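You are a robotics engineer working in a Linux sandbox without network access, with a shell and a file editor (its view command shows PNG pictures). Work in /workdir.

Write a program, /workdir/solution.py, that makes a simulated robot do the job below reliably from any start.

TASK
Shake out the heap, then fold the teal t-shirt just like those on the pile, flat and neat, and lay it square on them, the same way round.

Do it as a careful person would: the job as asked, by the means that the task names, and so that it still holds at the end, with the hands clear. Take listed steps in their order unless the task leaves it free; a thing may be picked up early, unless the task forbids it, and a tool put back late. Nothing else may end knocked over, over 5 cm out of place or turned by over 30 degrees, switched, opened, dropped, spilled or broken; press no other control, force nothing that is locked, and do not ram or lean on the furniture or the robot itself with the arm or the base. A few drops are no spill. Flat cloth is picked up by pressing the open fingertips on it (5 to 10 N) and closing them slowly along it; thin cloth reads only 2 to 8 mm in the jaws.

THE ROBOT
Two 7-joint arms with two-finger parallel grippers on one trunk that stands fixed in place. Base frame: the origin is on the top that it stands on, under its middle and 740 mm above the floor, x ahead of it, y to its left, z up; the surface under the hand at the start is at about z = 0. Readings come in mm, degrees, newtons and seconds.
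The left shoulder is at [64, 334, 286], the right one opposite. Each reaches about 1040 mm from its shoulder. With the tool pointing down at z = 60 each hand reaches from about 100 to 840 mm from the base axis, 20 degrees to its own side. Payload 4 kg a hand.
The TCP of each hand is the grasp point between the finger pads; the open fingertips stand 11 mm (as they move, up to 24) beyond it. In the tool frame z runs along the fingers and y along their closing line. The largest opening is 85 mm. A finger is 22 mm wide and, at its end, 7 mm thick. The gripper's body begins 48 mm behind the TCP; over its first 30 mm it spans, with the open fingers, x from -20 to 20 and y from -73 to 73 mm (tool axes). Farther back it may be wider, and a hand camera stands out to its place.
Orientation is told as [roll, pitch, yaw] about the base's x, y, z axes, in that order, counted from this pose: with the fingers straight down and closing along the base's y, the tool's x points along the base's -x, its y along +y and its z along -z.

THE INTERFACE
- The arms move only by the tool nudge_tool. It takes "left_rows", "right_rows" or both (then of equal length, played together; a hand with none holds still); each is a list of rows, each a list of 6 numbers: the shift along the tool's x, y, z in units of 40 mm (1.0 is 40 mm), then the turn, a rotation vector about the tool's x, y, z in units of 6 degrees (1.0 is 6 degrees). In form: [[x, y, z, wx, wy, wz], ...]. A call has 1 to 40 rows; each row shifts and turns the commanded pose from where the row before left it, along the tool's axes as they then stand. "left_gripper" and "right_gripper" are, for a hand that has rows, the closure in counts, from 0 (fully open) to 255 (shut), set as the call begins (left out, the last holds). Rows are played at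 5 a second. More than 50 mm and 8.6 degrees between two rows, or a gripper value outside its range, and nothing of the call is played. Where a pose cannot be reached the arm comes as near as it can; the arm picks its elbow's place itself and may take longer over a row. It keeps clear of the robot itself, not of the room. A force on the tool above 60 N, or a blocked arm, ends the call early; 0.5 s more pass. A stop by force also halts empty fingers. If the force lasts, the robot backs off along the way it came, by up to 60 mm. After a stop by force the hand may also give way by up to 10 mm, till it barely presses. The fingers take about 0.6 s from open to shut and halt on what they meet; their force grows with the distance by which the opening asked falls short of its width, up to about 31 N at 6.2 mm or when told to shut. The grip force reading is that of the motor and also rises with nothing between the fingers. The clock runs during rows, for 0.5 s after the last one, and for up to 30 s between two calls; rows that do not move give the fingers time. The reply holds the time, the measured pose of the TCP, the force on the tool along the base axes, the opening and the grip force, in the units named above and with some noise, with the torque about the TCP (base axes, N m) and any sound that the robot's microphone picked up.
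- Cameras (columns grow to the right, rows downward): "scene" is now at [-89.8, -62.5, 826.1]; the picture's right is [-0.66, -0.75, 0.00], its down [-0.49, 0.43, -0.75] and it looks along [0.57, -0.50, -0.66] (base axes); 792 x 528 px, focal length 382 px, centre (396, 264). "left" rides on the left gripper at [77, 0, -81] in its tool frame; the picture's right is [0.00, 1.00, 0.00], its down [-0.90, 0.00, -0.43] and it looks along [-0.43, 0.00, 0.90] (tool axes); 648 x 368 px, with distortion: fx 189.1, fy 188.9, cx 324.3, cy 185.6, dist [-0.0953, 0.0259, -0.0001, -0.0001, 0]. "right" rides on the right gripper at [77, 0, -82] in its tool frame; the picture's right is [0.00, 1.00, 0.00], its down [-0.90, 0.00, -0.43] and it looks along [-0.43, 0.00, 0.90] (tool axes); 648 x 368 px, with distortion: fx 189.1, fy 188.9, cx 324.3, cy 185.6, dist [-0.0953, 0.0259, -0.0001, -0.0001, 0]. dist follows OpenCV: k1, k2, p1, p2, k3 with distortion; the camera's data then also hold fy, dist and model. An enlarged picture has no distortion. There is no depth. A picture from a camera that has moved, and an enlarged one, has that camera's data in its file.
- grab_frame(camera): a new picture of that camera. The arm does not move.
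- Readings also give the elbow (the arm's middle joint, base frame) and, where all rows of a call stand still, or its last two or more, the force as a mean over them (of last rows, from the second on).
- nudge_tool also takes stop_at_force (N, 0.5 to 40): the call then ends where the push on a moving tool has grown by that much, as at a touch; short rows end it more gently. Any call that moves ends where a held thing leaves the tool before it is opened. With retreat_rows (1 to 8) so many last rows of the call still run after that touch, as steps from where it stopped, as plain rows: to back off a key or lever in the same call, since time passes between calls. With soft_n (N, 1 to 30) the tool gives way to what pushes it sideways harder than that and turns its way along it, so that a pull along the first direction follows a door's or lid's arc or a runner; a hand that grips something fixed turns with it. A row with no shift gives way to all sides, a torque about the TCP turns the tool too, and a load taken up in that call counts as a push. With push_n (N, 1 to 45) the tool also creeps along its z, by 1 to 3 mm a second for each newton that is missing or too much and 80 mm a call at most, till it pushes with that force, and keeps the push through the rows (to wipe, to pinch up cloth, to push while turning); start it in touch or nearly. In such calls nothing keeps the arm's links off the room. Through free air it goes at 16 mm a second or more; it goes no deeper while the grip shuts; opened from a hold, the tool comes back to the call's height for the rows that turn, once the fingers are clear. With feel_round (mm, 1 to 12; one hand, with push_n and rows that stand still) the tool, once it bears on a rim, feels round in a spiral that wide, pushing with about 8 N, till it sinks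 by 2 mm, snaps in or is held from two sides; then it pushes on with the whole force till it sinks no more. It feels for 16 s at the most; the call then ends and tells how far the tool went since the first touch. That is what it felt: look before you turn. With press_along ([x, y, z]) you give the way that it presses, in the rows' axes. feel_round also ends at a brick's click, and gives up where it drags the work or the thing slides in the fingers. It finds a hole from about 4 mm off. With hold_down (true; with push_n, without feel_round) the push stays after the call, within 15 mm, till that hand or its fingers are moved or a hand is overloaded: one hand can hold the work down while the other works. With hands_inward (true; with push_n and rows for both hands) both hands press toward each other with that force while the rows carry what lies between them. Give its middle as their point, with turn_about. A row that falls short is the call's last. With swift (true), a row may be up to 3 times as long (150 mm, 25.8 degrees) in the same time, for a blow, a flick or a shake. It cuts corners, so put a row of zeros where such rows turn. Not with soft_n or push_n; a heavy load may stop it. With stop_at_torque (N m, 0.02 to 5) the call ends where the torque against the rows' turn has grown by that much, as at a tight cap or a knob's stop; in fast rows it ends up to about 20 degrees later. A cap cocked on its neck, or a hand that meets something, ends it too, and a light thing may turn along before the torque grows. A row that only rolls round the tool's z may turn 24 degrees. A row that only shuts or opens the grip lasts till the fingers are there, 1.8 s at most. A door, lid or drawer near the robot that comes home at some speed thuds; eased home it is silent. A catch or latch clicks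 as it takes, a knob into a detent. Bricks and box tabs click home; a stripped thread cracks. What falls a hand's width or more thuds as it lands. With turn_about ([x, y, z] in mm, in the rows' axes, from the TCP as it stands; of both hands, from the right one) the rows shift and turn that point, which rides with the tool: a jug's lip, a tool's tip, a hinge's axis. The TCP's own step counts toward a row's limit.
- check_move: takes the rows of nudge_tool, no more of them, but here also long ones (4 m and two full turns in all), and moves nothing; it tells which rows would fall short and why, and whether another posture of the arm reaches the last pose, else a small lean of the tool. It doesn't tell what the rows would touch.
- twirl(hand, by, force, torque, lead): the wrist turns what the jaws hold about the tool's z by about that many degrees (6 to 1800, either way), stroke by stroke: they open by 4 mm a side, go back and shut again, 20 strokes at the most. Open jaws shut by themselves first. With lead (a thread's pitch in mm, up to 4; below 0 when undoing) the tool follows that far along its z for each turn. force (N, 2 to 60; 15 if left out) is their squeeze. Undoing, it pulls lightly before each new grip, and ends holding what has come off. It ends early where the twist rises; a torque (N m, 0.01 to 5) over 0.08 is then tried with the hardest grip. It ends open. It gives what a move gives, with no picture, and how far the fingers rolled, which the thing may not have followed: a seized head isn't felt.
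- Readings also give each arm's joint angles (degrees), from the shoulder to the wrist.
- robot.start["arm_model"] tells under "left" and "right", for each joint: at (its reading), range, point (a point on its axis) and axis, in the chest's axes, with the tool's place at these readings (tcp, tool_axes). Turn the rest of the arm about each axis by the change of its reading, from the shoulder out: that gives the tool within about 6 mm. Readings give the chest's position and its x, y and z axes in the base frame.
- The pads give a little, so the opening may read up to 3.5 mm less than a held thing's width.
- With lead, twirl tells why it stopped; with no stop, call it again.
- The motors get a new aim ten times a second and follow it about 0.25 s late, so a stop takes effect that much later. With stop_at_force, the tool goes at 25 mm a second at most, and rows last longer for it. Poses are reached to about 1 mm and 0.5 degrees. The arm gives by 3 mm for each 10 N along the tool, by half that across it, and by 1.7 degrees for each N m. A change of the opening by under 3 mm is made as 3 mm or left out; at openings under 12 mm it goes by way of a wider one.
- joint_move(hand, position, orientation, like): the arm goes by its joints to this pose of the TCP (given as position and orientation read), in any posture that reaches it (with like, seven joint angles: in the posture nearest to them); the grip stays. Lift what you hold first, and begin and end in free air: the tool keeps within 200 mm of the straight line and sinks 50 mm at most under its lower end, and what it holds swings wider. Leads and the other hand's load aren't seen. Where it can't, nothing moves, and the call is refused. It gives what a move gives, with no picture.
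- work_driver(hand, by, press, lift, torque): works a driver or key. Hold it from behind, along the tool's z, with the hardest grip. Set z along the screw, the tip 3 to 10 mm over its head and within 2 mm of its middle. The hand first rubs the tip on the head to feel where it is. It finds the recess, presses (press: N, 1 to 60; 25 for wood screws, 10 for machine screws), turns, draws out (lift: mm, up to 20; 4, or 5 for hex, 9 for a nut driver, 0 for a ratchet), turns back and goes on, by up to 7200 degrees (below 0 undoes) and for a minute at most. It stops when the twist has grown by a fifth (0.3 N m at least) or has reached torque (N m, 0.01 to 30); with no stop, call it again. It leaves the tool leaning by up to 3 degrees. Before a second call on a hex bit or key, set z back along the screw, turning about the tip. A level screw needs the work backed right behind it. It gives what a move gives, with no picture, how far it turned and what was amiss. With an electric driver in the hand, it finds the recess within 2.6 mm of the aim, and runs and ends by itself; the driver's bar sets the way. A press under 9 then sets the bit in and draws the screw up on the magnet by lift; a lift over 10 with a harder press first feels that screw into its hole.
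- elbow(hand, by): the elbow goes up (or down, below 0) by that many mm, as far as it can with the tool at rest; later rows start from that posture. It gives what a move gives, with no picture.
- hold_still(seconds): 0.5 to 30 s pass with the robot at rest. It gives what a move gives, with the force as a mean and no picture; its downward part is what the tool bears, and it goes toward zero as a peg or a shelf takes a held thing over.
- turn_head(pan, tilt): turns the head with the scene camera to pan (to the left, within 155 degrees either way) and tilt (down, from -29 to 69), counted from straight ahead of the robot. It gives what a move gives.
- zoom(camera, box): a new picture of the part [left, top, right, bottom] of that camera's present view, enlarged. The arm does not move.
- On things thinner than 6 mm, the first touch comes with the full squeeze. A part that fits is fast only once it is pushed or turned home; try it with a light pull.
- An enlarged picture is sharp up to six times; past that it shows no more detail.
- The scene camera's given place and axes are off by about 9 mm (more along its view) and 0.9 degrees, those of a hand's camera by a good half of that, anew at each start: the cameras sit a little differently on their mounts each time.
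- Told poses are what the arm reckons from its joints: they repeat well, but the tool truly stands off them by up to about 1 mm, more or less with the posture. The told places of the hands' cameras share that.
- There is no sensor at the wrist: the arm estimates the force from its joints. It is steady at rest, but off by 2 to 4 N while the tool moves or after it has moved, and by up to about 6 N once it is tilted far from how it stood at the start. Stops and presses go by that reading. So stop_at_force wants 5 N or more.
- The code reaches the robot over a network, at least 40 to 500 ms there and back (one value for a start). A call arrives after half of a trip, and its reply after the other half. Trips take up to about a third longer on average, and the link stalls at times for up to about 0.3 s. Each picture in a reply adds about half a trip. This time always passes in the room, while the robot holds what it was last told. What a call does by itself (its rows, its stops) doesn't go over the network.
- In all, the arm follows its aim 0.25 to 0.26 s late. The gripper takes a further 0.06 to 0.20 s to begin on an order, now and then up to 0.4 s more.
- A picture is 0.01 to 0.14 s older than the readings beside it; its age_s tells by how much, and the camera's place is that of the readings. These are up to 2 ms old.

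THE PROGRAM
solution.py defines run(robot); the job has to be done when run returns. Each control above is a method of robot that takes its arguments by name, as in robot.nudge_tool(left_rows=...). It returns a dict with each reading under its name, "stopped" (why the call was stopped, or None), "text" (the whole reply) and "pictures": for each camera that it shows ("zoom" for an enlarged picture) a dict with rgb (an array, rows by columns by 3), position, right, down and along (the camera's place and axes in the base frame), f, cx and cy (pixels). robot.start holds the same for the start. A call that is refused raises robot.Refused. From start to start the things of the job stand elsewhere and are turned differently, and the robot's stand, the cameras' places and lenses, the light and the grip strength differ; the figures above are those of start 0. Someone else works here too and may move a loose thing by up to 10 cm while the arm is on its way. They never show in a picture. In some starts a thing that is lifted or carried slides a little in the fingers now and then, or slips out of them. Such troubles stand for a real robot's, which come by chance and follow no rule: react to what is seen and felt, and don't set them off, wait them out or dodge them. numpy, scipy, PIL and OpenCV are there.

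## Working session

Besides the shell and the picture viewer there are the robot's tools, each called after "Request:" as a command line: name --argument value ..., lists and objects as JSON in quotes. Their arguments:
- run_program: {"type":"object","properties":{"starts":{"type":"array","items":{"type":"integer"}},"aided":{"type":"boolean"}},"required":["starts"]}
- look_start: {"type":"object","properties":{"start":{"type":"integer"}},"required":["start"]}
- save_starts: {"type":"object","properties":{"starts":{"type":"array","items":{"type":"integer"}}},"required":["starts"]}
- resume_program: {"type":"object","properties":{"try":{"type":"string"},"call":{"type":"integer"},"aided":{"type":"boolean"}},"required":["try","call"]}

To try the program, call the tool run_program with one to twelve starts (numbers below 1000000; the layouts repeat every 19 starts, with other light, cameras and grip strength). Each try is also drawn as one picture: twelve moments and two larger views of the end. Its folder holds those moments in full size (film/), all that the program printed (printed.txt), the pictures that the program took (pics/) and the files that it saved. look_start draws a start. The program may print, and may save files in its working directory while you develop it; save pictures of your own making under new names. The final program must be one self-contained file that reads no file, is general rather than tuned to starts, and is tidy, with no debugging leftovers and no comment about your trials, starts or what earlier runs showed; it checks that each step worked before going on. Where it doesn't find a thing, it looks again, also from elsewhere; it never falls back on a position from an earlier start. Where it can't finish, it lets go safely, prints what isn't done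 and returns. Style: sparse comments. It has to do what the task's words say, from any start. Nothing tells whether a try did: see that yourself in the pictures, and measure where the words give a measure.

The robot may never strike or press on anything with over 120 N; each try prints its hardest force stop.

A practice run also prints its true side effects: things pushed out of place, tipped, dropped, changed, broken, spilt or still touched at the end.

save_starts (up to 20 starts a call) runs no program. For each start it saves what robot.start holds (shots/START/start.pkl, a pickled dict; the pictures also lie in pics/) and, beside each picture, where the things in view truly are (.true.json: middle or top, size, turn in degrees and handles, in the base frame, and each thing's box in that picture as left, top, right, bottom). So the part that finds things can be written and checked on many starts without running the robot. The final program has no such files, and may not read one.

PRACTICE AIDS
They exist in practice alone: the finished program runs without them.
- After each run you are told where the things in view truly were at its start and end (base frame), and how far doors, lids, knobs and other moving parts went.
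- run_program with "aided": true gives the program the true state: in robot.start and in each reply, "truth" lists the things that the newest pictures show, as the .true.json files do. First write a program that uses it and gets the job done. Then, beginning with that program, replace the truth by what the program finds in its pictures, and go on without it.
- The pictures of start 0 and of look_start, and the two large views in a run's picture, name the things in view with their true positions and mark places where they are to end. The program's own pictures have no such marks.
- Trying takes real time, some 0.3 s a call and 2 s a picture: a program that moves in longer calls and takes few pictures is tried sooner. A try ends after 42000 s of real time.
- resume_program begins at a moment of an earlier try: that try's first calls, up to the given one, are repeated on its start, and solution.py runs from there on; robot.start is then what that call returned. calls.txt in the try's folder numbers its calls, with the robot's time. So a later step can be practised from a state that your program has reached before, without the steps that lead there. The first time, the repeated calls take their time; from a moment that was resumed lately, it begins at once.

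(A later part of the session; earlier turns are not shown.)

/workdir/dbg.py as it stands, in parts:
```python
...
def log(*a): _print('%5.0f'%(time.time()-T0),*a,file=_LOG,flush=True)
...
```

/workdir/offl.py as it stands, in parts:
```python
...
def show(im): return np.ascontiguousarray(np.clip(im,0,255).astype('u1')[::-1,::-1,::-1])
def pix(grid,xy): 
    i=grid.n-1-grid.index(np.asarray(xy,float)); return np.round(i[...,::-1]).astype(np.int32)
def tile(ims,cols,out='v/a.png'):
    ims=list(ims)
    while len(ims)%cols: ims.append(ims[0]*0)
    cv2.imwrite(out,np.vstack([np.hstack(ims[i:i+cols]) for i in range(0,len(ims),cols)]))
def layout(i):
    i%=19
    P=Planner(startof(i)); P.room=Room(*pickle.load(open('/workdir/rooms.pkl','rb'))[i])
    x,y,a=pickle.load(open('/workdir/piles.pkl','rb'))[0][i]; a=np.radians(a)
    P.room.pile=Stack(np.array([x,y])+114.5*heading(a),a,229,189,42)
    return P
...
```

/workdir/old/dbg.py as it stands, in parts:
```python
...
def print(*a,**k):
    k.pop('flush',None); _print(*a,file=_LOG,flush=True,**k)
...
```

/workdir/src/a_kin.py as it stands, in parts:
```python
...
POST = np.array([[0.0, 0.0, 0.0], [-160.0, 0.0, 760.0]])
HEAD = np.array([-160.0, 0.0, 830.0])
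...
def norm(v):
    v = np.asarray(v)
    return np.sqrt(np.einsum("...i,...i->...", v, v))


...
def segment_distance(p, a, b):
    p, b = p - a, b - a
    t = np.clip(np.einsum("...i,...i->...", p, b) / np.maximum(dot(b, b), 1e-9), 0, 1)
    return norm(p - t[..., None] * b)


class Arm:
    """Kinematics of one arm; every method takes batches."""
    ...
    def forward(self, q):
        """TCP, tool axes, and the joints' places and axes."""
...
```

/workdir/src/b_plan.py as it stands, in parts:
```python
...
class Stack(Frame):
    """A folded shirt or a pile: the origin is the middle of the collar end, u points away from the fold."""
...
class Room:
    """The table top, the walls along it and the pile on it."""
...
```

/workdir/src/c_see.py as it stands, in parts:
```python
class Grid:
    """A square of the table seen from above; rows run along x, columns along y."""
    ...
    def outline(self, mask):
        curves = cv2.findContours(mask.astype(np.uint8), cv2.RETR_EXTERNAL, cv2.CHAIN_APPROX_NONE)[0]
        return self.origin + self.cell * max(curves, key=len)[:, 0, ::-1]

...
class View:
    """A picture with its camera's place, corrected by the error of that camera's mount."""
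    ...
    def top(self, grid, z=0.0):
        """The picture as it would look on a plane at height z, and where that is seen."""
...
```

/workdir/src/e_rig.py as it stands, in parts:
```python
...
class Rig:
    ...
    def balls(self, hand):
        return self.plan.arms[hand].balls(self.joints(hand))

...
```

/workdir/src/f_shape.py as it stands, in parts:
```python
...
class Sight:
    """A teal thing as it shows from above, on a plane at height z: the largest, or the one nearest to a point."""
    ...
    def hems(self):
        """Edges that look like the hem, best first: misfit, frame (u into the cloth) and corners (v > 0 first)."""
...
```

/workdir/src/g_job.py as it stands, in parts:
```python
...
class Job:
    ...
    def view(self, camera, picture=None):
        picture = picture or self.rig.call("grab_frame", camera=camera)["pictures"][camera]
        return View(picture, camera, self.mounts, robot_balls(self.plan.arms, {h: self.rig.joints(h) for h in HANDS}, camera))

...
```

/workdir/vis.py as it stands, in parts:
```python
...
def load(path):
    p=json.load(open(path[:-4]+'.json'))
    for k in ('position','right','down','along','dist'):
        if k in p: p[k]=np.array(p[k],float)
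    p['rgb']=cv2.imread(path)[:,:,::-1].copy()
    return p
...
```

```bash
cd /workdir && cat >> offl.py <<'E'
def loadlook(f):
    L=pickle.load(open(f,'rb')); room=Room(*L['room'][0])
    if L['room'][1]: room.pile=Stack(*L['room'][1])
    v=View(L['pic'],L['cam'],L['mounts'],L['balls'])
    s=Sight(v,L['wood'],room,L['mid'],L['z'],L['mid'] if L['pile'] else None)
    t=[t for t in L['truth'] or [] if t['name']=='teal t-shirt']
    s.truth=t[0] if t else None; s.L=L; s.room=room
    return s
def lookim(s,reach=300,size=380,label='',marks=True):
    g=Grid(s.middle,reach,2*reach/size); rgb,_=s.view.top(g,s.z)
    im=show(rgb*min(2.2,95/np.median(s.rgb[s.mask].mean(-1))))
    if marks:
        if s.truth:
            for k,c in enumerate(s.truth['own_corners']+[s.truth['neck']]): cv2.circle(im,tuple(pix(g,c[:2]).tolist()),3,((0,0,255),(0,0,255),(0,255,255),(0,255,255),(255,0,255))[k],-1)
        for p in pix(g,s.outline[::6]): 
            if 0<=p[0]<g.n and 0<=p[1]<g.n: im[p[1],p[0]]=(255,255,255)
    cv2.putText(im,label,(3,14),0,0.5,(0,255,255),1)
    return im,g
E
cat > lk.py <<'E'
from offl import *
import sys
first=int(sys.argv[1]); cols=int(sys.argv[2]); size=int(sys.argv[3]); rows=[]
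for d in sys.argv[4:]:
    fs=sorted(glob.glob(d+'/look*.pkl'))
    fs=fs[first:] 
    ims=[]
    for f in fs:
        s=loadlook(f); im,g=lookim(s,size=size,label=d.split('start')[1]+':'+f[-6:-4]+' A%.0f'%(s.area/1000))
        for h in s.hems()[:1]:
            cv2.polylines(im,[pix(g,h[2])],False,(0,255,0),1); cv2.putText(im,'%.0f'%h[0],tuple(pix(g,h[1].origin).tolist()),0,0.5,(0,255,0))
        ims.append(im[:size-1,:size-1])
    while len(ims)%cols: ims.append(np.zeros((size-1,size-1,3),'u1'))
    rows+=ims
tile(rows,cols)
E
cat > lg.sh <<'E'
#!/bin/bash
for d in "$@"; do echo "== $d"; sed 's/np.float64//g;s/array//g' $d/log.txt | cut -c1-260; done
E
chmod +x lg.sh; ./lg.sh runs/026_start0 runs/026_start5 runs/026_start14; python3 lk.py 3 6 320 runs/026_start{0,2,4,10}
```

```text
== runs/026_start0
   28 look 1 call 14 left mid [424.3  19.3] area 34156 ink 5604 blind 0.00 eye [372.   8. 538.] top 112.0 open 0.2
   32 look 2 call 17 right mid [ 614.9 -419.6] area 22468 ink 4 blind 0.00 eye [ 614. -442.  540.] top 112.0 open 0.2
   69 look 3 call 31 left mid [425.4  13.9] area 34964 ink 5696 blind 0.00 eye [427.  22. 601.] top 112.0 open 0.2
   72 look 4 call 35 right mid [ 620. -430.] area 25520 ink 0 blind 0.00 eye [ 590. -458.  559.] top 112.0 open 0.2
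   72 pile [424.5  11.6] 249.3 211 171 []
   72 mounts [-2.4 -2.9 -9.1  0.4  1.  -0. ] [-4.1  1.8 -4.1  0.5 -0.2  0.4] [  0.3  -7.2 -11.    0.3   0.2   0.1]
   72 sites [((2.3), ([ 510., -313.]), (-166.0)), ((2.7), ([ 473., -350.]), (18.0)), ((3.0), ([ 576., -252.]), (28.0)), ((3.7), ([ 557., -272.]), (-142.0)), ((4.3), ([ 577., -363.]), (34.0))]
   76  perform at call 35 t 48 cost 1.3 r [ 719. -448.    0.]>[ 707. -468.   15.]
  181   jaws 0 [45.6] > [4.1] Fz [11.5] [9.8]
  274   jaws 30 [3.7] > [30.3] Fz [4.6] [2.5]
  278  done True call 43 t 76
  278 op trail True
  282 look 5 call 46 right mid [ 544.  -339.6] area 48144 ink 60 blind 0.00 eye [ 595. -363.  563.] top 39.0 open 0.35
  282 hems [(29.4), (33.6), (37.5)] flat 196 75.2 [  0. 880.]
  283  perform at call 46 t 81 cost 0.1 r [ 701. -467.    0.]>[ 724. -451.   15.] l [ 437. -182.    0.]>[597. -90.  15.]
  326   jaws 0 [45.6, 45.2] > [4.8, 3.1] Fz [6.5, 1.2] [7.5, 3.5]
  416   jaws 30 [4.1, 3.1] > [29.9, 29.9] Fz [3.5, 2.7] [1.6, 2.5]
  423  done True call 54 t 102
  423 op stretch True
  429 look 6 call 60 right mid [ 568.4 -328.5] area 103336 ink 4996 blind 0.00 eye [ 527. -337.  608.] top 27.0 open 0.71
  429 hems [(30.8), (32.5), (34.9)] flat 83 23.2 [0. 0.]
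  430  perform at call 60 t 110 cost 0.3 r [ 427. -255.    0.]>[606. -66.  15.]
  455   jaws 0 [45.2] > [3.1] Fz [4.0] [6.5]
  532   jaws 30 [3.1] > [30.3] Fz [1.7] [2.2]
  537  done True call 68 t 133
  537 op trail True
  540 look 7 call 72 right mid [ 547.5 -253.5] area 56160 ink 3924 blind 0.00 eye [ 591. -213.  542.] top 42.0 open 0.41
  540 hems [(32.9), (42.6), (43.5)] flat 179 68.5 [40.  0.]
  541  perform at call 72 t 136 cost 0.2 r [ 523. -462.    0.]>[ 731. -489.   15.] l [568. -26.   0.]>[601. -72.  15.]
  628   jaws 0 [45.2, 45.2] > [4.4, 2.7] Fz [5.0, 2.8] [6.6, 3.9]
  698   jaws 30 [4.4, 2.7] > [30.3, 29.9] Fz [1.9, 1.0] [0.7, 1.6]
  705  done True call 81 t 163
  705 op stretch True
  710 look 8 call 85 right mid [ 541.  -328.6] area 103424 ink 0 blind 0.00 eye [ 535. -326.  535.] top 34.0 open 0.74
  710 hems [(13.1), (14.1), (14.5)] flat 106 34.1 [1924. 3960.]
  711  perform at call 85 t 168 cost 0.3 l [ 370. -245.   -1.]>[ 669. -130.    8.] r [ 438. -504.   -1.]>[ 736. -400.    8.]
  782   jaws 0 [36.0, 36.4] > [5.1, 7.1] Fz [3.5, 7.3] [4.3, 6.3]
  851   jaws 30 [5.1, 4.1] > [29.9, 29.9] Fz [1.7, 4.6] [0.9, 2.2]
  858  done True call 95 t 195
  858 op hem True
  864 look 9 call 101 right mid [ 544.1 -284.6] area 108492 ink 4988 blind 0.01 eye [ 556. -316.  536.] top 35.0 open 0.75
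== runs/026_start5
   31   short 12 [('left', ([ 179., -302.,  345.]))] time_s: 20.3 | left_position: [43.0, -81.2, 829.4] | left_orientation: [-47.3, -60.1, -14.2] | left_contact_force: [0.0, 0.0, 1.0] | left_wrist_torque: [-0.09, -0.13, -0.16] | left_opening: 85.2 | left_finge
   32   short 13 [('left', ([ 180., -301.,  346.]))] time_s: 21.1 | left_position: [43.8, -81.0, 830.4] | left_orientation: [-47.3, -60.1, -14.1] | left_contact_force: [-0.3, 0.2, 1.0] | left_wrist_torque: [0.01, -0.17, -0.25] | left_opening: 85.2 | left_finge
   32   travel left False off 108 [ 18. -17. -58.  44.   4.  76. 140.] [126. -14. -14.  85.  -7. 104.  75.]
   38   short 16 [('left', ([ 180., -301.,  346.]))] time_s: 27.3 | left_position: [43.6, -81.0, 830.3] | left_orientation: [-47.3, -60.1, -14.2] | left_contact_force: [-0.3, 0.3, 1.0] | left_wrist_torque: [0.0, -0.16, -0.27] | left_opening: 85.2 | left_finger
   40   short 17 [('left', ([ 180., -301.,  346.]))] time_s: 28.1 | left_position: [43.7, -81.0, 830.3] | left_orientation: [-47.3, -60.1, -14.2] | left_contact_force: [-0.3, 0.5, 1.1] | left_wrist_torque: [0.01, -0.17, -0.28] | left_opening: 85.2 | left_finge
   40   travel left False off 108 [ 18. -17. -58.  44.   4.  76. 140.] [126. -14. -14.  85.  -7. 104.  75.]
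   52 look 1 call 24 left mid [-181.4  237.8] area 34188 ink 5528 blind 0.00 eye [-192.  267.  570.] top 112.0 open 0.21
   56 look 2 call 27 left mid [196.5 -43.7] area 23272 ink 36 blind 0.00 eye [187. -42. 608.] top 112.0 open 0.21
   88   short 33 [('right', ([372., 146., 281.]))] time_s: 74.2 | left_position: [-343.4, 260.2, 278.7] | left_orientation: [-18.2, 3.6, 126.5] | left_contact_force: [1.4, -1.2, 1.2] | left_wrist_torque: [-0.23, 0.22, -0.07] | left_opening: 85.2 | left_finger_
   90   short 34 [('right', ([370., 146., 281.]))] time_s: 75.8 | left_position: [-343.4, 260.2, 278.8] | left_orientation: [-18.2, 3.6, 126.5] | left_contact_force: [1.4, -1.2, 1.1] | left_wrist_torque: [-0.22, 0.22, -0.08] | left_opening: 85.2 | left_finger_
   90   travel right False off 104 [ 61.   5. -62.  34.  26. 104.  80.] [145.  26. -14.  49.   9. 103. -24.]
   93   short 37 [('right', ([370., 146., 281.]))] time_s: 79.1 | left_position: [-228.8, 391.0, 315.8] | left_orientation: [-21.2, -13.0, 121.4] | left_contact_force: [2.7, 0.4, 1.1] | left_wrist_torque: [-0.2, 0.53, -0.07] | left_opening: 85.2 | left_finger_
   94   short 38 [('right', ([370., 146., 281.]))] time_s: 80.0 | left_position: [-228.8, 391.0, 315.8] | left_orientation: [-21.2, -13.0, 121.4] | left_contact_force: [2.8, 0.5, 1.1] | left_wrist_torque: [-0.2, 0.55, -0.07] | left_opening: 85.2 | left_finger_
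   94   travel right False off 104 [ 61.   5. -62.  34.  26. 104.  80.] [145.  26. -14.  49.   9. 103. -24.]
  100   short 42 [('right', ([383., 204., 288.]))] time_s: 88.3 | left_position: [-343.2, 259.7, 278.6] | left_orientation: [-17.9, 3.7, 126.5] | left_contact_force: [-0.3, 0.1, 0.8] | left_wrist_torque: [-0.19, 0.03, -0.24] | left_opening: 85.2 | left_finger_
  101   short 43 [('right', ([381., 204., 290.]))] time_s: 90.0 | left_position: [-343.2, 259.7, 278.7] | left_orientation: [-17.9, 3.7, 126.5] | left_contact_force: [-0.4, 0.1, 0.7] | left_wrist_torque: [-0.18, 0.02, -0.24] | left_opening: 85.2 | left_finger_
  101   travel right False off 85 [ 87.   6. -26.  33.  21.  96.  61.] [145.  26. -14.  49.   9. 103. -24.]
  106   short 47 [('right', ([380., 203., 290.]))] time_s: 95.7 | left_position: [-344.1, 260.1, 277.3] | left_orientation: [-18.4, 4.1, 126.6] | left_contact_force: [1.2, -0.6, -0.2] | left_wrist_torque: [-0.07, 0.04, -0.04] | left_opening: 85.2 | left_finger
  107   short 48 [('right', ([380., 203., 290.]))] time_s: 96.6 | left_position: [-344.1, 260.1, 277.4] | left_orientation: [-18.4, 4.1, 126.6] | left_contact_force: [1.3, -0.5, -0.2] | left_wrist_torque: [-0.08, 0.04, -0.03] | left_opening: 85.2 | left_finger
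  107   travel right False off 84 [ 87.   7. -26.  33.  21.  97.  60.] [145.  26. -14.  49.   9. 103. -24.]
  112   short 51 [('right', ([245., 257., 291.]))] time_s: 103.0 | left_position: [-344.1, 260.1, 277.3] | left_orientation: [-18.4, 4.1, 126.6] | left_contact_force: [1.2, -0.5, -0.1] | left_wrist_torque: [-0.09, 0.05, -0.03] | left_opening: 85.2 | left_finge
  114   short 52 [('right', ([243., 255., 292.]))] time_s: 104.6 | left_position: [-344.1, 260.1, 277.4] | left_orientation: [-18.4, 4.1, 126.6] | left_contact_force: [1.2, -0.4, -0.1] | left_wrist_torque: [-0.1, 0.03, -0.04] | left_opening: 85.2 | left_finger
  114   travel right False off 60 [ 85.   6. -12.  48. -27.  72.  11.] [145.  26. -14.  49.   9. 103. -24.]
  116 Traceback (most recent call last):
  File "solution.py", line 1469, in run
    try: f(robot)
         ~^^^^^^^
  File "solution.py", line 1475, in run
    s=job.survey(); save_state(job)
  File "solution.py", line 1340, in survey
    wide = self.overlook(ring(bare, 200), [hand])
  File "solution.py", line 1305, in overlook
    raise Failed("no camera could be brought over the table")
<run_path>.Failed: no camera could be brought over the table

== runs/026_start14
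   36 look 1 call 15 right mid [-184.4  188. ] area 34812 ink 5792 blind 0.00 eye [-161.  147.  523.] top 112.0 open 0.21
   42 look 2 call 19 right mid [360.3 -55. ] area 23284 ink 8 blind 0.00 eye [358. -51. 607.] top 112.0 open 0.21
   73   short 25 [('right', ([317., 299., 358.]))] time_s: 55.0 | left_position: [-372.8, 178.6, 281.0] | left_orientation: [2.0, -13.3, 41.5] | left_contact_force: [0.3, -0.5, -1.0] | left_wrist_torque: [0.14, 0.06, 0.09] | left_opening: 85.3 | left_finger_fo
   74   short 26 [('right', ([318., 299., 358.]))] time_s: 55.9 | left_position: [-372.8, 178.6, 280.8] | left_orientation: [2.0, -13.3, 41.5] | left_contact_force: [0.3, -0.5, -1.1] | left_wrist_torque: [0.16, 0.06, 0.07] | left_opening: 85.3 | left_finger_fo
   74   travel right False off 72 [ 73.  -2. -23.  42.  -5.  76.  14.] [145.  11. -23.  70.  12.  91. -23.]
   76   short 28 [('right', ([318., 299., 358.]))] time_s: 58.4 | left_position: [-387.4, 166.0, 285.7] | left_orientation: [0.0, -16.5, -8.9] | left_contact_force: [-0.3, 1.3, -0.9] | left_wrist_torque: [-0.16, 0.05, 0.02] | left_opening: 85.3 | left_finger_f
   76   short 29 [('right', ([318., 299., 358.]))] time_s: 59.3 | left_position: [-387.4, 166.0, 285.6] | left_orientation: [0.0, -16.5, -8.9] | left_contact_force: [-0.2, 1.3, -0.9] | left_wrist_torque: [-0.15, 0.05, 0.02] | left_opening: 85.3 | left_finger_f
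   76   travel right False off 72 [ 73.  -2. -23.  42.  -5.  76.  14.] [145.  11. -23.  70.  12.  91. -23.]
   85   short 33 [('right', ([ 269.,   40., -109.]))] time_s: 73.0 | left_position: [-371.6, 178.8, 280.9] | left_orientation: [1.7, -13.1, 41.4] | left_contact_force: [1.8, 2.0, -1.6] | left_wrist_torque: [-0.32, 0.26, 0.15] | left_opening: 85.3 | left_finger
   85   travel right False off 182 [175.  88. 158. 104. -29. 117. 130.] [145.  11. -23.  70.  12.  91. -23.]
   87   travel right False off 182 [175.  88. 158. 104. -29. 117. 130.] [145.  11. -23.  70.  12.  91. -23.]
   89   travel right False off 123 [175.  88. 158. 104. -29. 117. 130.] [163.  23.  35.  71. -22.  94.  94.]
   89   travel right False off 182 [175.  88. 158. 104. -29. 117. 130.] [145.  11. -23.  70.  12.  91. -23.]
   90 Traceback (most recent call last):
  File "solution.py", line 1469, in run
    try: f(robot)
         ~^^^^^^^
  File "solution.py", line 1475, in run
    s=job.survey(); save_state(job)
  File "solution.py", line 1340, in survey
    wide = self.overlook(ring(bare, 200), [hand])
  File "solution.py", line 1305, in overlook
    raise Failed("no camera could be brought over the table")
<run_path>.Failed: no camera could be brought over the table
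```

View /workdir/v/a.png

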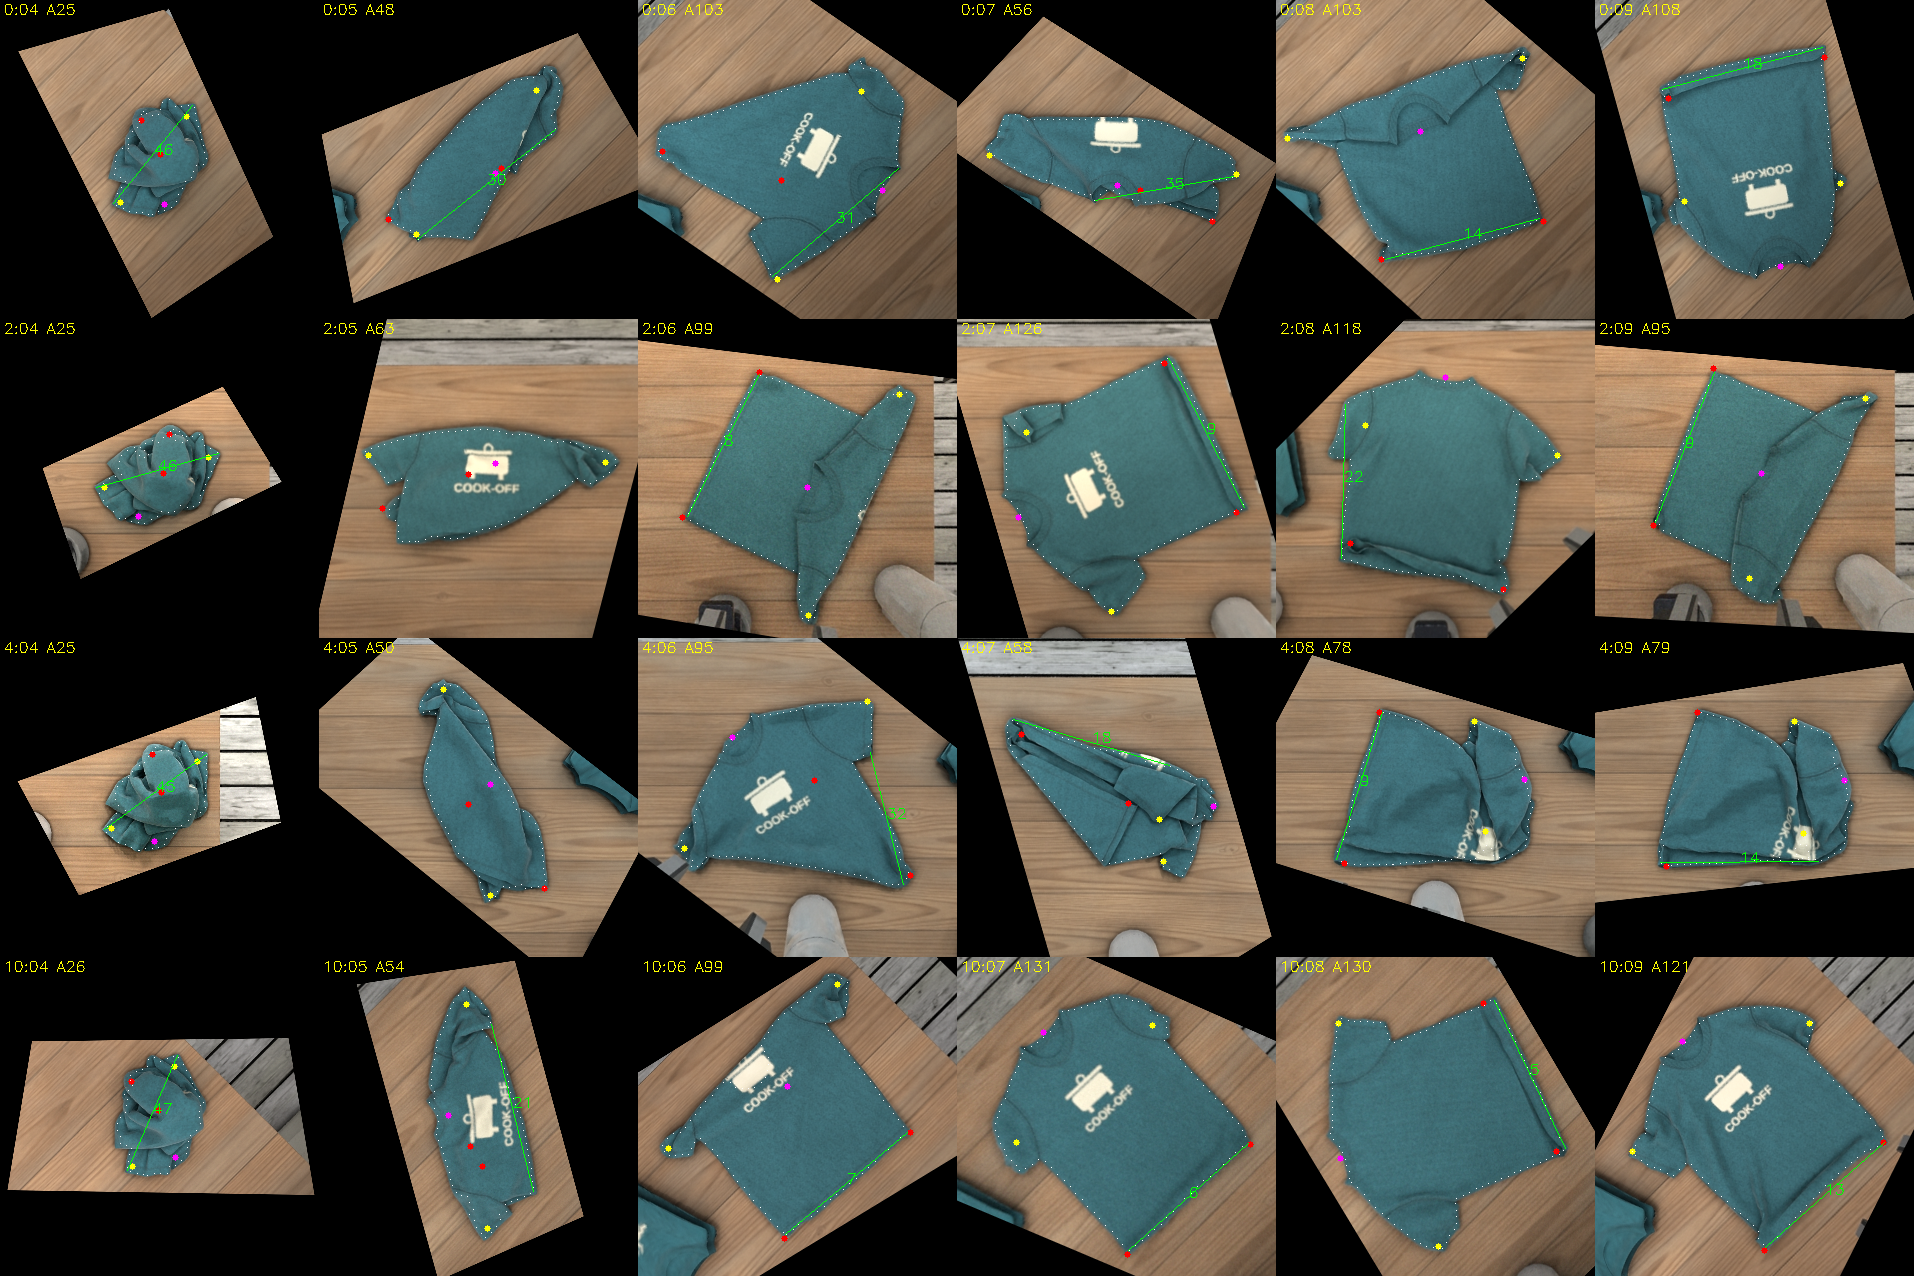

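```bash
cd /workdir && grep -m3 short runs/026_start5/log.txt | cut -c1-600; sed -n 10,18p runs/026_start5/calls.txt; ./lg.sh runs/026_start{2,4,10} | grep -v "look\|hems" | cut -c1-200
```

```text
   31   short 12 [('left', array([ 179., -302.,  345.]))] time_s: 20.3 | left_position: [43.0, -81.2, 829.4] | left_orientation: [-47.3, -60.1, -14.2] | left_contact_force: [0.0, 0.0, 1.0] | left_wrist_torque: [-0.09, -0.13, -0.16] | left_opening: 85.2 | left_finger_force: 0.1 | left_joint angles: [18.1, -16.9, -57.8, 44.5, 3.8, 76.2, 139.7] | left_elbow: [-57.9, 377.0, 6
   32   short 13 [('left', array([ 180., -301.,  346.]))] time_s: 21.1 | left_position: [43.8, -81.0, 830.4] | left_orientation: [-47.3, -60.1, -14.1] | left_contact_force: [-0.3, 0.2, 1.0] | left_wrist_torque: [0.01, -0.17, -0.25] | left_opening: 85.2 | left_finger_force: 0.1 | left_joint angles: [17.7, -16.7, -58.2, 44.0, 3.9, 76.5, 139.7] | left_elbow: [-58.0, 375.9, 6
   38   short 16 [('left', array([ 180., -301.,  346.]))] time_s: 27.3 | left_position: [43.6, -81.0, 830.3] | left_orientation: [-47.3, -60.1, -14.2] | left_contact_force: [-0.3, 0.3, 1.0] | left_wrist_torque: [0.0, -0.16, -0.27] | left_opening: 85.2 | left_finger_force: 0.1 | left_joint angles: [17.7, -16.7, -58.2, 44.0, 3.9, 76.4, 139.7] | left_elbow: [-58.0, 375.9, 68
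10 10.9 s grab_frame
11 13.7 s turn_head
12 20.3 s nudge_tool
13 21.1 s nudge_tool
14 24.6 s nudge_tool
15 26.5 s joint_move
16 27.3 s nudge_tool
17 28.1 s nudge_tool
18 30.0 s nudge_tool
== runs/026_start2
    2   stopped 1 turn_head the robot was blocked; the commanded pose is now the measured one
   13   stopped 9 turn_head the robot was blocked; the commanded pose is now the measured one
   72 pile [337.9 340.1] 188.5 210 170 [([339.0, 342.0, 31.0], 189.0), ([328.0, 331.0, 10.0], 186.0)]
   72 mounts [-5.  -0.8  4.5  0.5 -0.5  0.3] [-3.   0.2 12.6 -0.4  0.1  0.3] [-2.4  7.7  7.5 -0.1 -0.1 -0.5]
   72 sites [((1.1), ([335., -27.]), (-10.0)), ((1.4), ([ 308., -102.]), (-37.0)), ((1.5), ([330., -91.]), (115.0)), ((2.0), ([277., -30.]), (73.0)), ((2.4), ([294., -25.]), (-80.0))]
   72  perform at call 32 t 49 cost 0.2 r [122. -82.   0.]>[ 394. -311.   15.]
  101   jaws 0 [45.2] > [2.3] Fz [5.0] [4.0]
  188   jaws 30 [2.3] > [30.4] Fz [-0.3] [-0.1]
  193  done True call 41 t 73
  193 op trail True
  196  perform at call 44 t 75 cost 0.2 r [ 395. -311.    0.]>[ 431. -337.   15.] l [410. 134.   0.]>[  19. -171.   15.]
  228   jaws 0 [45.2, 45.2] > [2.7, 4.3] Fz [1.1, -0.9] [2.9, 1.2]
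  331   jaws 30 [2.7, 4.3] > [29.6, 30.4] Fz [1.1, -0.2] [1.2, -2.0]
  337  done True call 53 t 99
  337 op stretch True
  341  perform at call 56 t 102 cost 0.2 l [445. -72.  -1.]>[ 539. -211.    8.] r [206.  49.  -1.]>[ 287. -329.    8.]
  424   jaws 0 [36.3, 35.9] > [4.3, 3.1] Fz [4.3, 6.2] [1.5, 5.4]
  492   jaws 30 [3.9, 3.1] > [30.0, 30.4] Fz [-1.8, 2.2] [-2.5, 0.1]
  499  done True call 65 t 133
  499 op hem True
  504   travel right True off 10 [ 16.   3.  -2.  75.  -8. 101.  86.] [ 25.   3.   8.  75.  -9. 101.  87.]
  505  perform at call 71 t 141 cost 0.3 r [ 284. -327.   -1.]>[ 115. -128.    8.] l [ 537. -197.   -1.]>[164. 145.   8.]
  546   jaws 0 [36.3, 36.3] > [3.9, 5.1] Fz [7.6, 3.0] [5.7, 1.7]
  629   jaws 30 [3.5, 4.7] > [29.6, 30.0] Fz [1.2, 0.3] [1.0, -2.7]
  635  done True call 80 t 163
  635 op hem True
  642  perform at call 84 t 167 cost 0.2 r [ 340. -224.    0.]>[ 396. -332.   15.] l [353. 177.   0.]>[  36. -158.   15.]
  723   jaws 0 [44.9, 44.9] > [3.5, 3.9] Fz [1.2, 1.4] [3.1, 3.4]
  844   jaws 30 [3.5, 3.9] > [29.6, 30.0] Fz [0.5, -1.4] [0.1, -2.7]
  852  done True call 94 t 206
  852 op stretch True
== runs/026_start4
    1   stopped 1 turn_head the robot was blocked; the commanded pose is now the measured one
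   12   stopped 9 turn_head the robot was blocked; the commanded pose is now the measured one
   82 pile [393.8 -27.4] 148.6 211 172 []
   82 mounts [-0.3 -1.8  2.9  0.6 -1.2 -0.2] [-0.9 -0.1 -1.5 -0.4  0.4  0.5] [  5.2   2.  -16.    0.1  -0.7   0.1]
   82 sites [((5.8), ([352., 350.]), (-3.0)), ((6.2), ([ 358., -381.]), (-1.0)), ((7.1), ([237., 221.]), (48.0)), ((7.5), ([349., 468.]), (-0.0)), ((9.8), ([356., 357.]), (180.0))]
   82  perform at call 34 t 63 cost 0.4 r [ 202. -660.    0.]>[486. 311.  15.]
  152   jaws 0 [45.5] > [3.5] Fz [6.6] [9.8]
  249   jaws 30 [3.2] > [29.9] Fz [-1.7] [-1.9]
  257  done True call 45 t 93
  257 op trail True
  262  perform at call 50 t 99 cost 0.2 r [139. 142.   0.]>[140. 178.  15.] l [468. 354.   0.]>[181. 555.  15.]
  361   jaws 0 [45.2, 45.5] > [3.2, 5.2] Fz [5.5, 3.3] [3.8, 7.6]
  462   jaws 30 [2.9, 4.9] > [29.9, 29.9] Fz [-1.2, -1.3] [-1.2, -1.3]
  469  done True call 59 t 129
  469 op stretch True
  474  perform at call 65 t 135 cost 0.2 l [142. 166.   0.]>[468. 553.  15.]
  492   jaws 0 [45.2] > [3.5] Fz [7.8] [0.6]
  564   jaws 30 [3.5] > [30.4] Fz [-1.9] [-1.6]
  569  done True call 73 t 156
  569 op trail True
  573  perform at call 76 t 158 cost 0.3 r [412. 284.  -1.]>[148. 220.   8.] l [487. 545.  -1.]>[160. 498.   8.]
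  613   jaws 0 [36.5, 36.8] > [2.3, 3.5] Fz [8.3, 4.6] [6.8, 5.8]
  681   jaws 30 [2.3, 3.2] > [30.4, 30.4] Fz [1.4, 0.0] [-1.5, -2.0]
  687  done True call 86 t 186
  687 op hem True
  693  perform at call 92 t 193 cost 0.8 r [408. 423.  -1.]>[148. 220.   8.] l [159. 500.  -1.]>[160. 498.   8.]
  729   jaws 0 [36.5, 36.0] > [0.0, 3.2] Fz [6.3, 9.2] [3.1, 5.2]
  749   jaws 36 [0.0, 3.2] > [36.0, 36.8] Fz [3.1, 5.2] [2.4, 2.0]
  753  done False call 101 t 217
  753 op hem False
== runs/026_start10
   87 pile [216.9 218. ] 240.6 210 171 []
   87 mounts [  1.9   4.4 -11.9   0.1  -0.9   0.7] [ 0.5 -5.9 -4.2  0.4  0.2  0.7] [ 0.5 -0.6 -6.7 -0.3  0.   0.5]
   87 sites [((1.1), ([435., -75.]), (44.0)), ((1.4), ([428., -82.]), (5.0)), ((2.1), ([ 380., -124.]), (114.0)), ((2.2), ([448., -86.]), (137.0)), ((3.8), ([ 470., -110.]), (-148.0))]
   87  perform at call 39 t 64 cost 0.1 l [ 386. -191.    0.]>[633. -40.  15.]
  122   jaws 0 [45.2] > [2.4] Fz [3.6] [5.1]
  199   jaws 30 [2.4] > [30.4] Fz [0.5] [0.5]
  205  done True call 48 t 88
  205 op trail True
  208  perform at call 51 t 90 cost 0.1 r [637. -40.   0.]>[ 694. -131.   15.] l [199. -78.   0.]>[388. 184.  15.]
  257   jaws 0 [45.2, 45.6] > [2.4, 5.2] Fz [-0.2, 2.1] [1.8, 6.0]
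  345   jaws 30 [2.4, 4.4] > [30.4, 29.6] Fz [-1.6, 2.0] [-1.6, 3.0]
  353  done True call 60 t 120
  353 op stretch True
  360  perform at call 66 t 128 cost 0.2 l [253. -45.  -1.]>[ 196. -112.    8.] r [ 426. -252.   -1.]>[ 389. -312.    8.]
  397   jaws 0 [36.9, 36.9] > [3.6, 3.6] Fz [5.2, 3.8] [6.7, 5.4]
  471   jaws 30 [3.6, 3.2] > [29.6, 30.4] Fz [-0.8, 0.4] [1.1, -0.1]
  475  done True call 76 t 154
  475 op hem True
  480  perform at call 80 t 158 cost 0.2 l [ 199. -109.   -1.]>[ 587. -248.    8.] r [ 381. -312.   -1.]>[ 334. -362.    8.]
  544   jaws 0 [36.0, 36.9] > [7.2, 4.0] Fz [9.0, 4.6] [6.8, 4.7]
  638   jaws 30 [6.0, 3.6] > [30.0, 29.6] Fz [2.1, -0.8] [-0.1, -1.2]
  645  done True call 89 t 186
  645 op hem True
  653  perform at call 94 t 192 cost 0.4 r [ 335. -364.   -1.]>[ 389. -312.    8.] l [ 586. -243.   -1.]>[ 196. -112.    8.]
  679   jaws 0 [36.0, 36.4] > [3.6, 4.4] Fz [1.8, 8.2] [5.0, 6.1]
  778   jaws 30 [3.6, 4.4] > [30.4, 30.4] Fz [1.9, 4.5] [-0.2, 0.6]
  786  done True call 103 t 216
  786 op hem True
```

View /workdir/runs/026_start2/film.png

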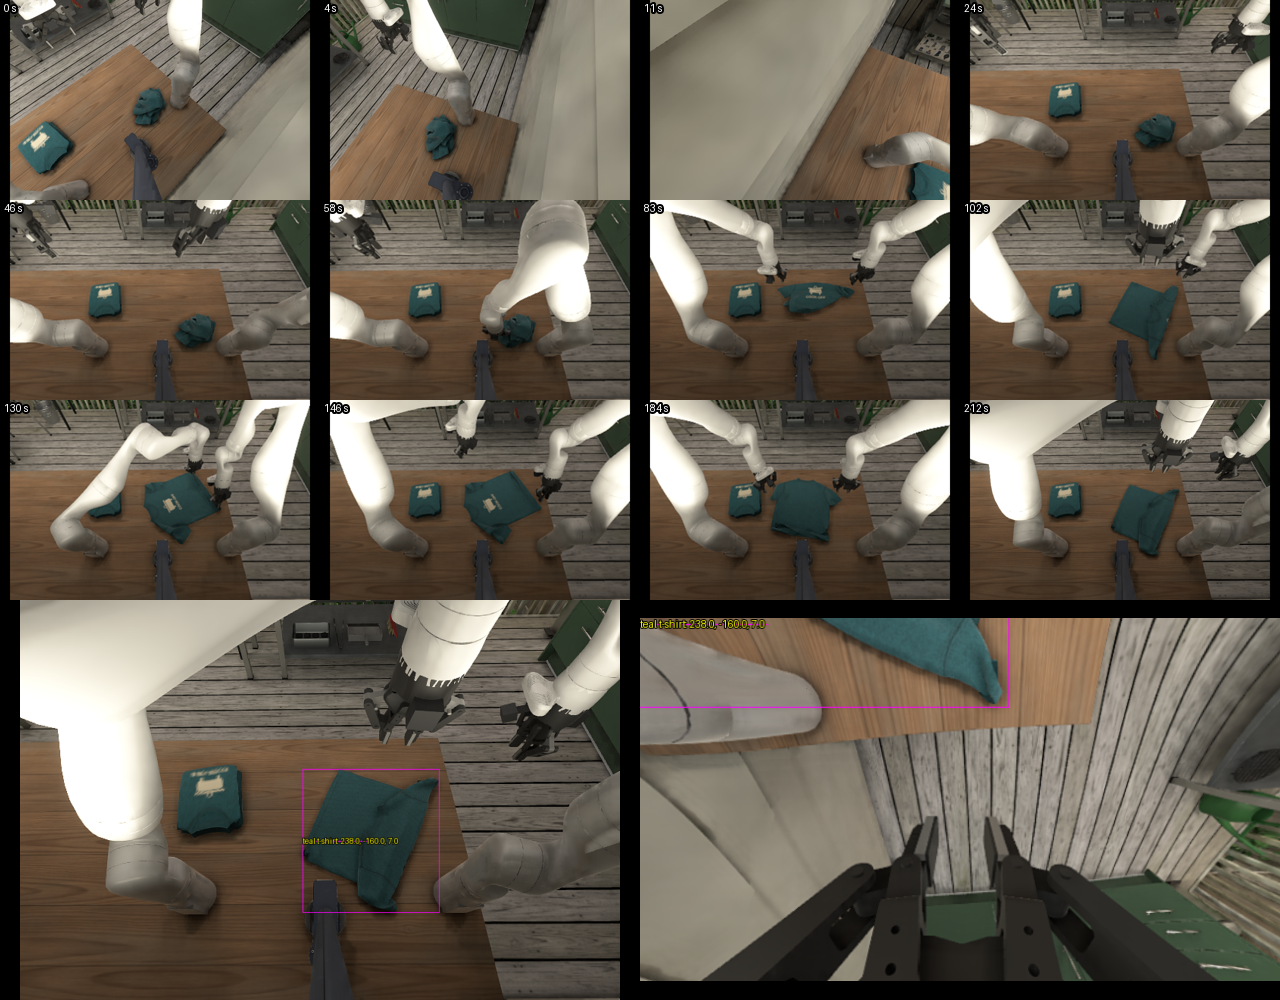

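```bash
cd /workdir && grep -l check_move runs/*/calls.txt | head; grep -m2 short runs/026_start5/log.txt | cut -c600-1200; cat > t9.py <<'E'
from offl import *
P=layout(5)
for h,q in (('left',[18.1,-16.9,-57.8,44.5,3.8,76.2,139.7]),('right',[61,5,-62,34,26,104,80]),('right',[87,6,-26,33,21,96,61]),('right',[85,6,-12,48,-27,72,11]),('right',[73,-2,-23,42,-5,76,14])):
    b=P.arms[h].balls(np.radians(q)); d=norm(b-HEAD)-Arm.RADII; e=segment_distance(b,*POST)-Arm.RADII
    print(h,d.argmin(),d.min().round(),b[d.argmin()],e.argmin(),e.min().round(),P.arms[h].forward(np.radians(q))[0])
for f in ('002','004','006','008'):
    p=json.load(open(f'runs/005_start16/pics/{f}_scene.json')); print(p['position'],p['along'])
for f in sorted(glob.glob('runs/026_start2/pics/0[01]*scene.json'))[:7]:
    p=json.load(open(f)); print(f,p['position'],p['along'])
E
python3 t9.py; grep -h -A3 "check" runs/008_start4/printed.txt runs/00[23]*/printed.txt | head -20
```

```text
runs/003_start0/calls.txt


left 12 94.0 [-47.8  -8.8 801.6] 12 98.0 [ 43.4 -81.  829.5]
right 11 59.0 [-85.3  17.5 805. ] 12 61.0 [ -5.6  63.7 728.8]
right 9 81.0 [-49.4  15.4 860.8] 12 88.0 [  9.9 120.7 742.5]
right 8 88.0 [-40.4  63.4 818.9] 14 95.0 [-127.8  177.3  737.6]
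right 14 99.0 [-52.4  59.2 830.4] 14 118.0 [-23.3 125.3 810.5]
[-135.9, -66.1, 795.8] [0.1607, -0.4421, -0.8825]
[-89.6, -0.1, 795.9] [0.4705, -0.0007, -0.8824]
[-135.9, 66.2, 795.9] [0.1609, 0.4422, -0.8824]
[-217.7, 40.3, 795.9] [-0.386, 0.2694, -0.8823]
runs/026_start2/pics/000_scene.json [-114.6, -41.9, 789.0] [0.2766, -0.2552, -0.9265]
runs/026_start2/pics/002_scene.json [-197.5, -56.9, 793.9] [-0.244, -0.3713, -0.8959]
runs/026_start2/pics/004_scene.json [-136.0, -66.0, 795.7] [0.16, -0.4399, -0.8837]
runs/026_start2/pics/006_scene.json [-89.8, -0.1, 795.7] [0.4682, -0.0005, -0.8836]
runs/026_start2/pics/008_scene.json [-136.1, 66.0, 795.7] [0.1596, 0.4403, -0.8835]
runs/026_start2/pics/010_scene.json [-197.5, 58.9, 795.4] [-0.2485, 0.3914, -0.886]
```

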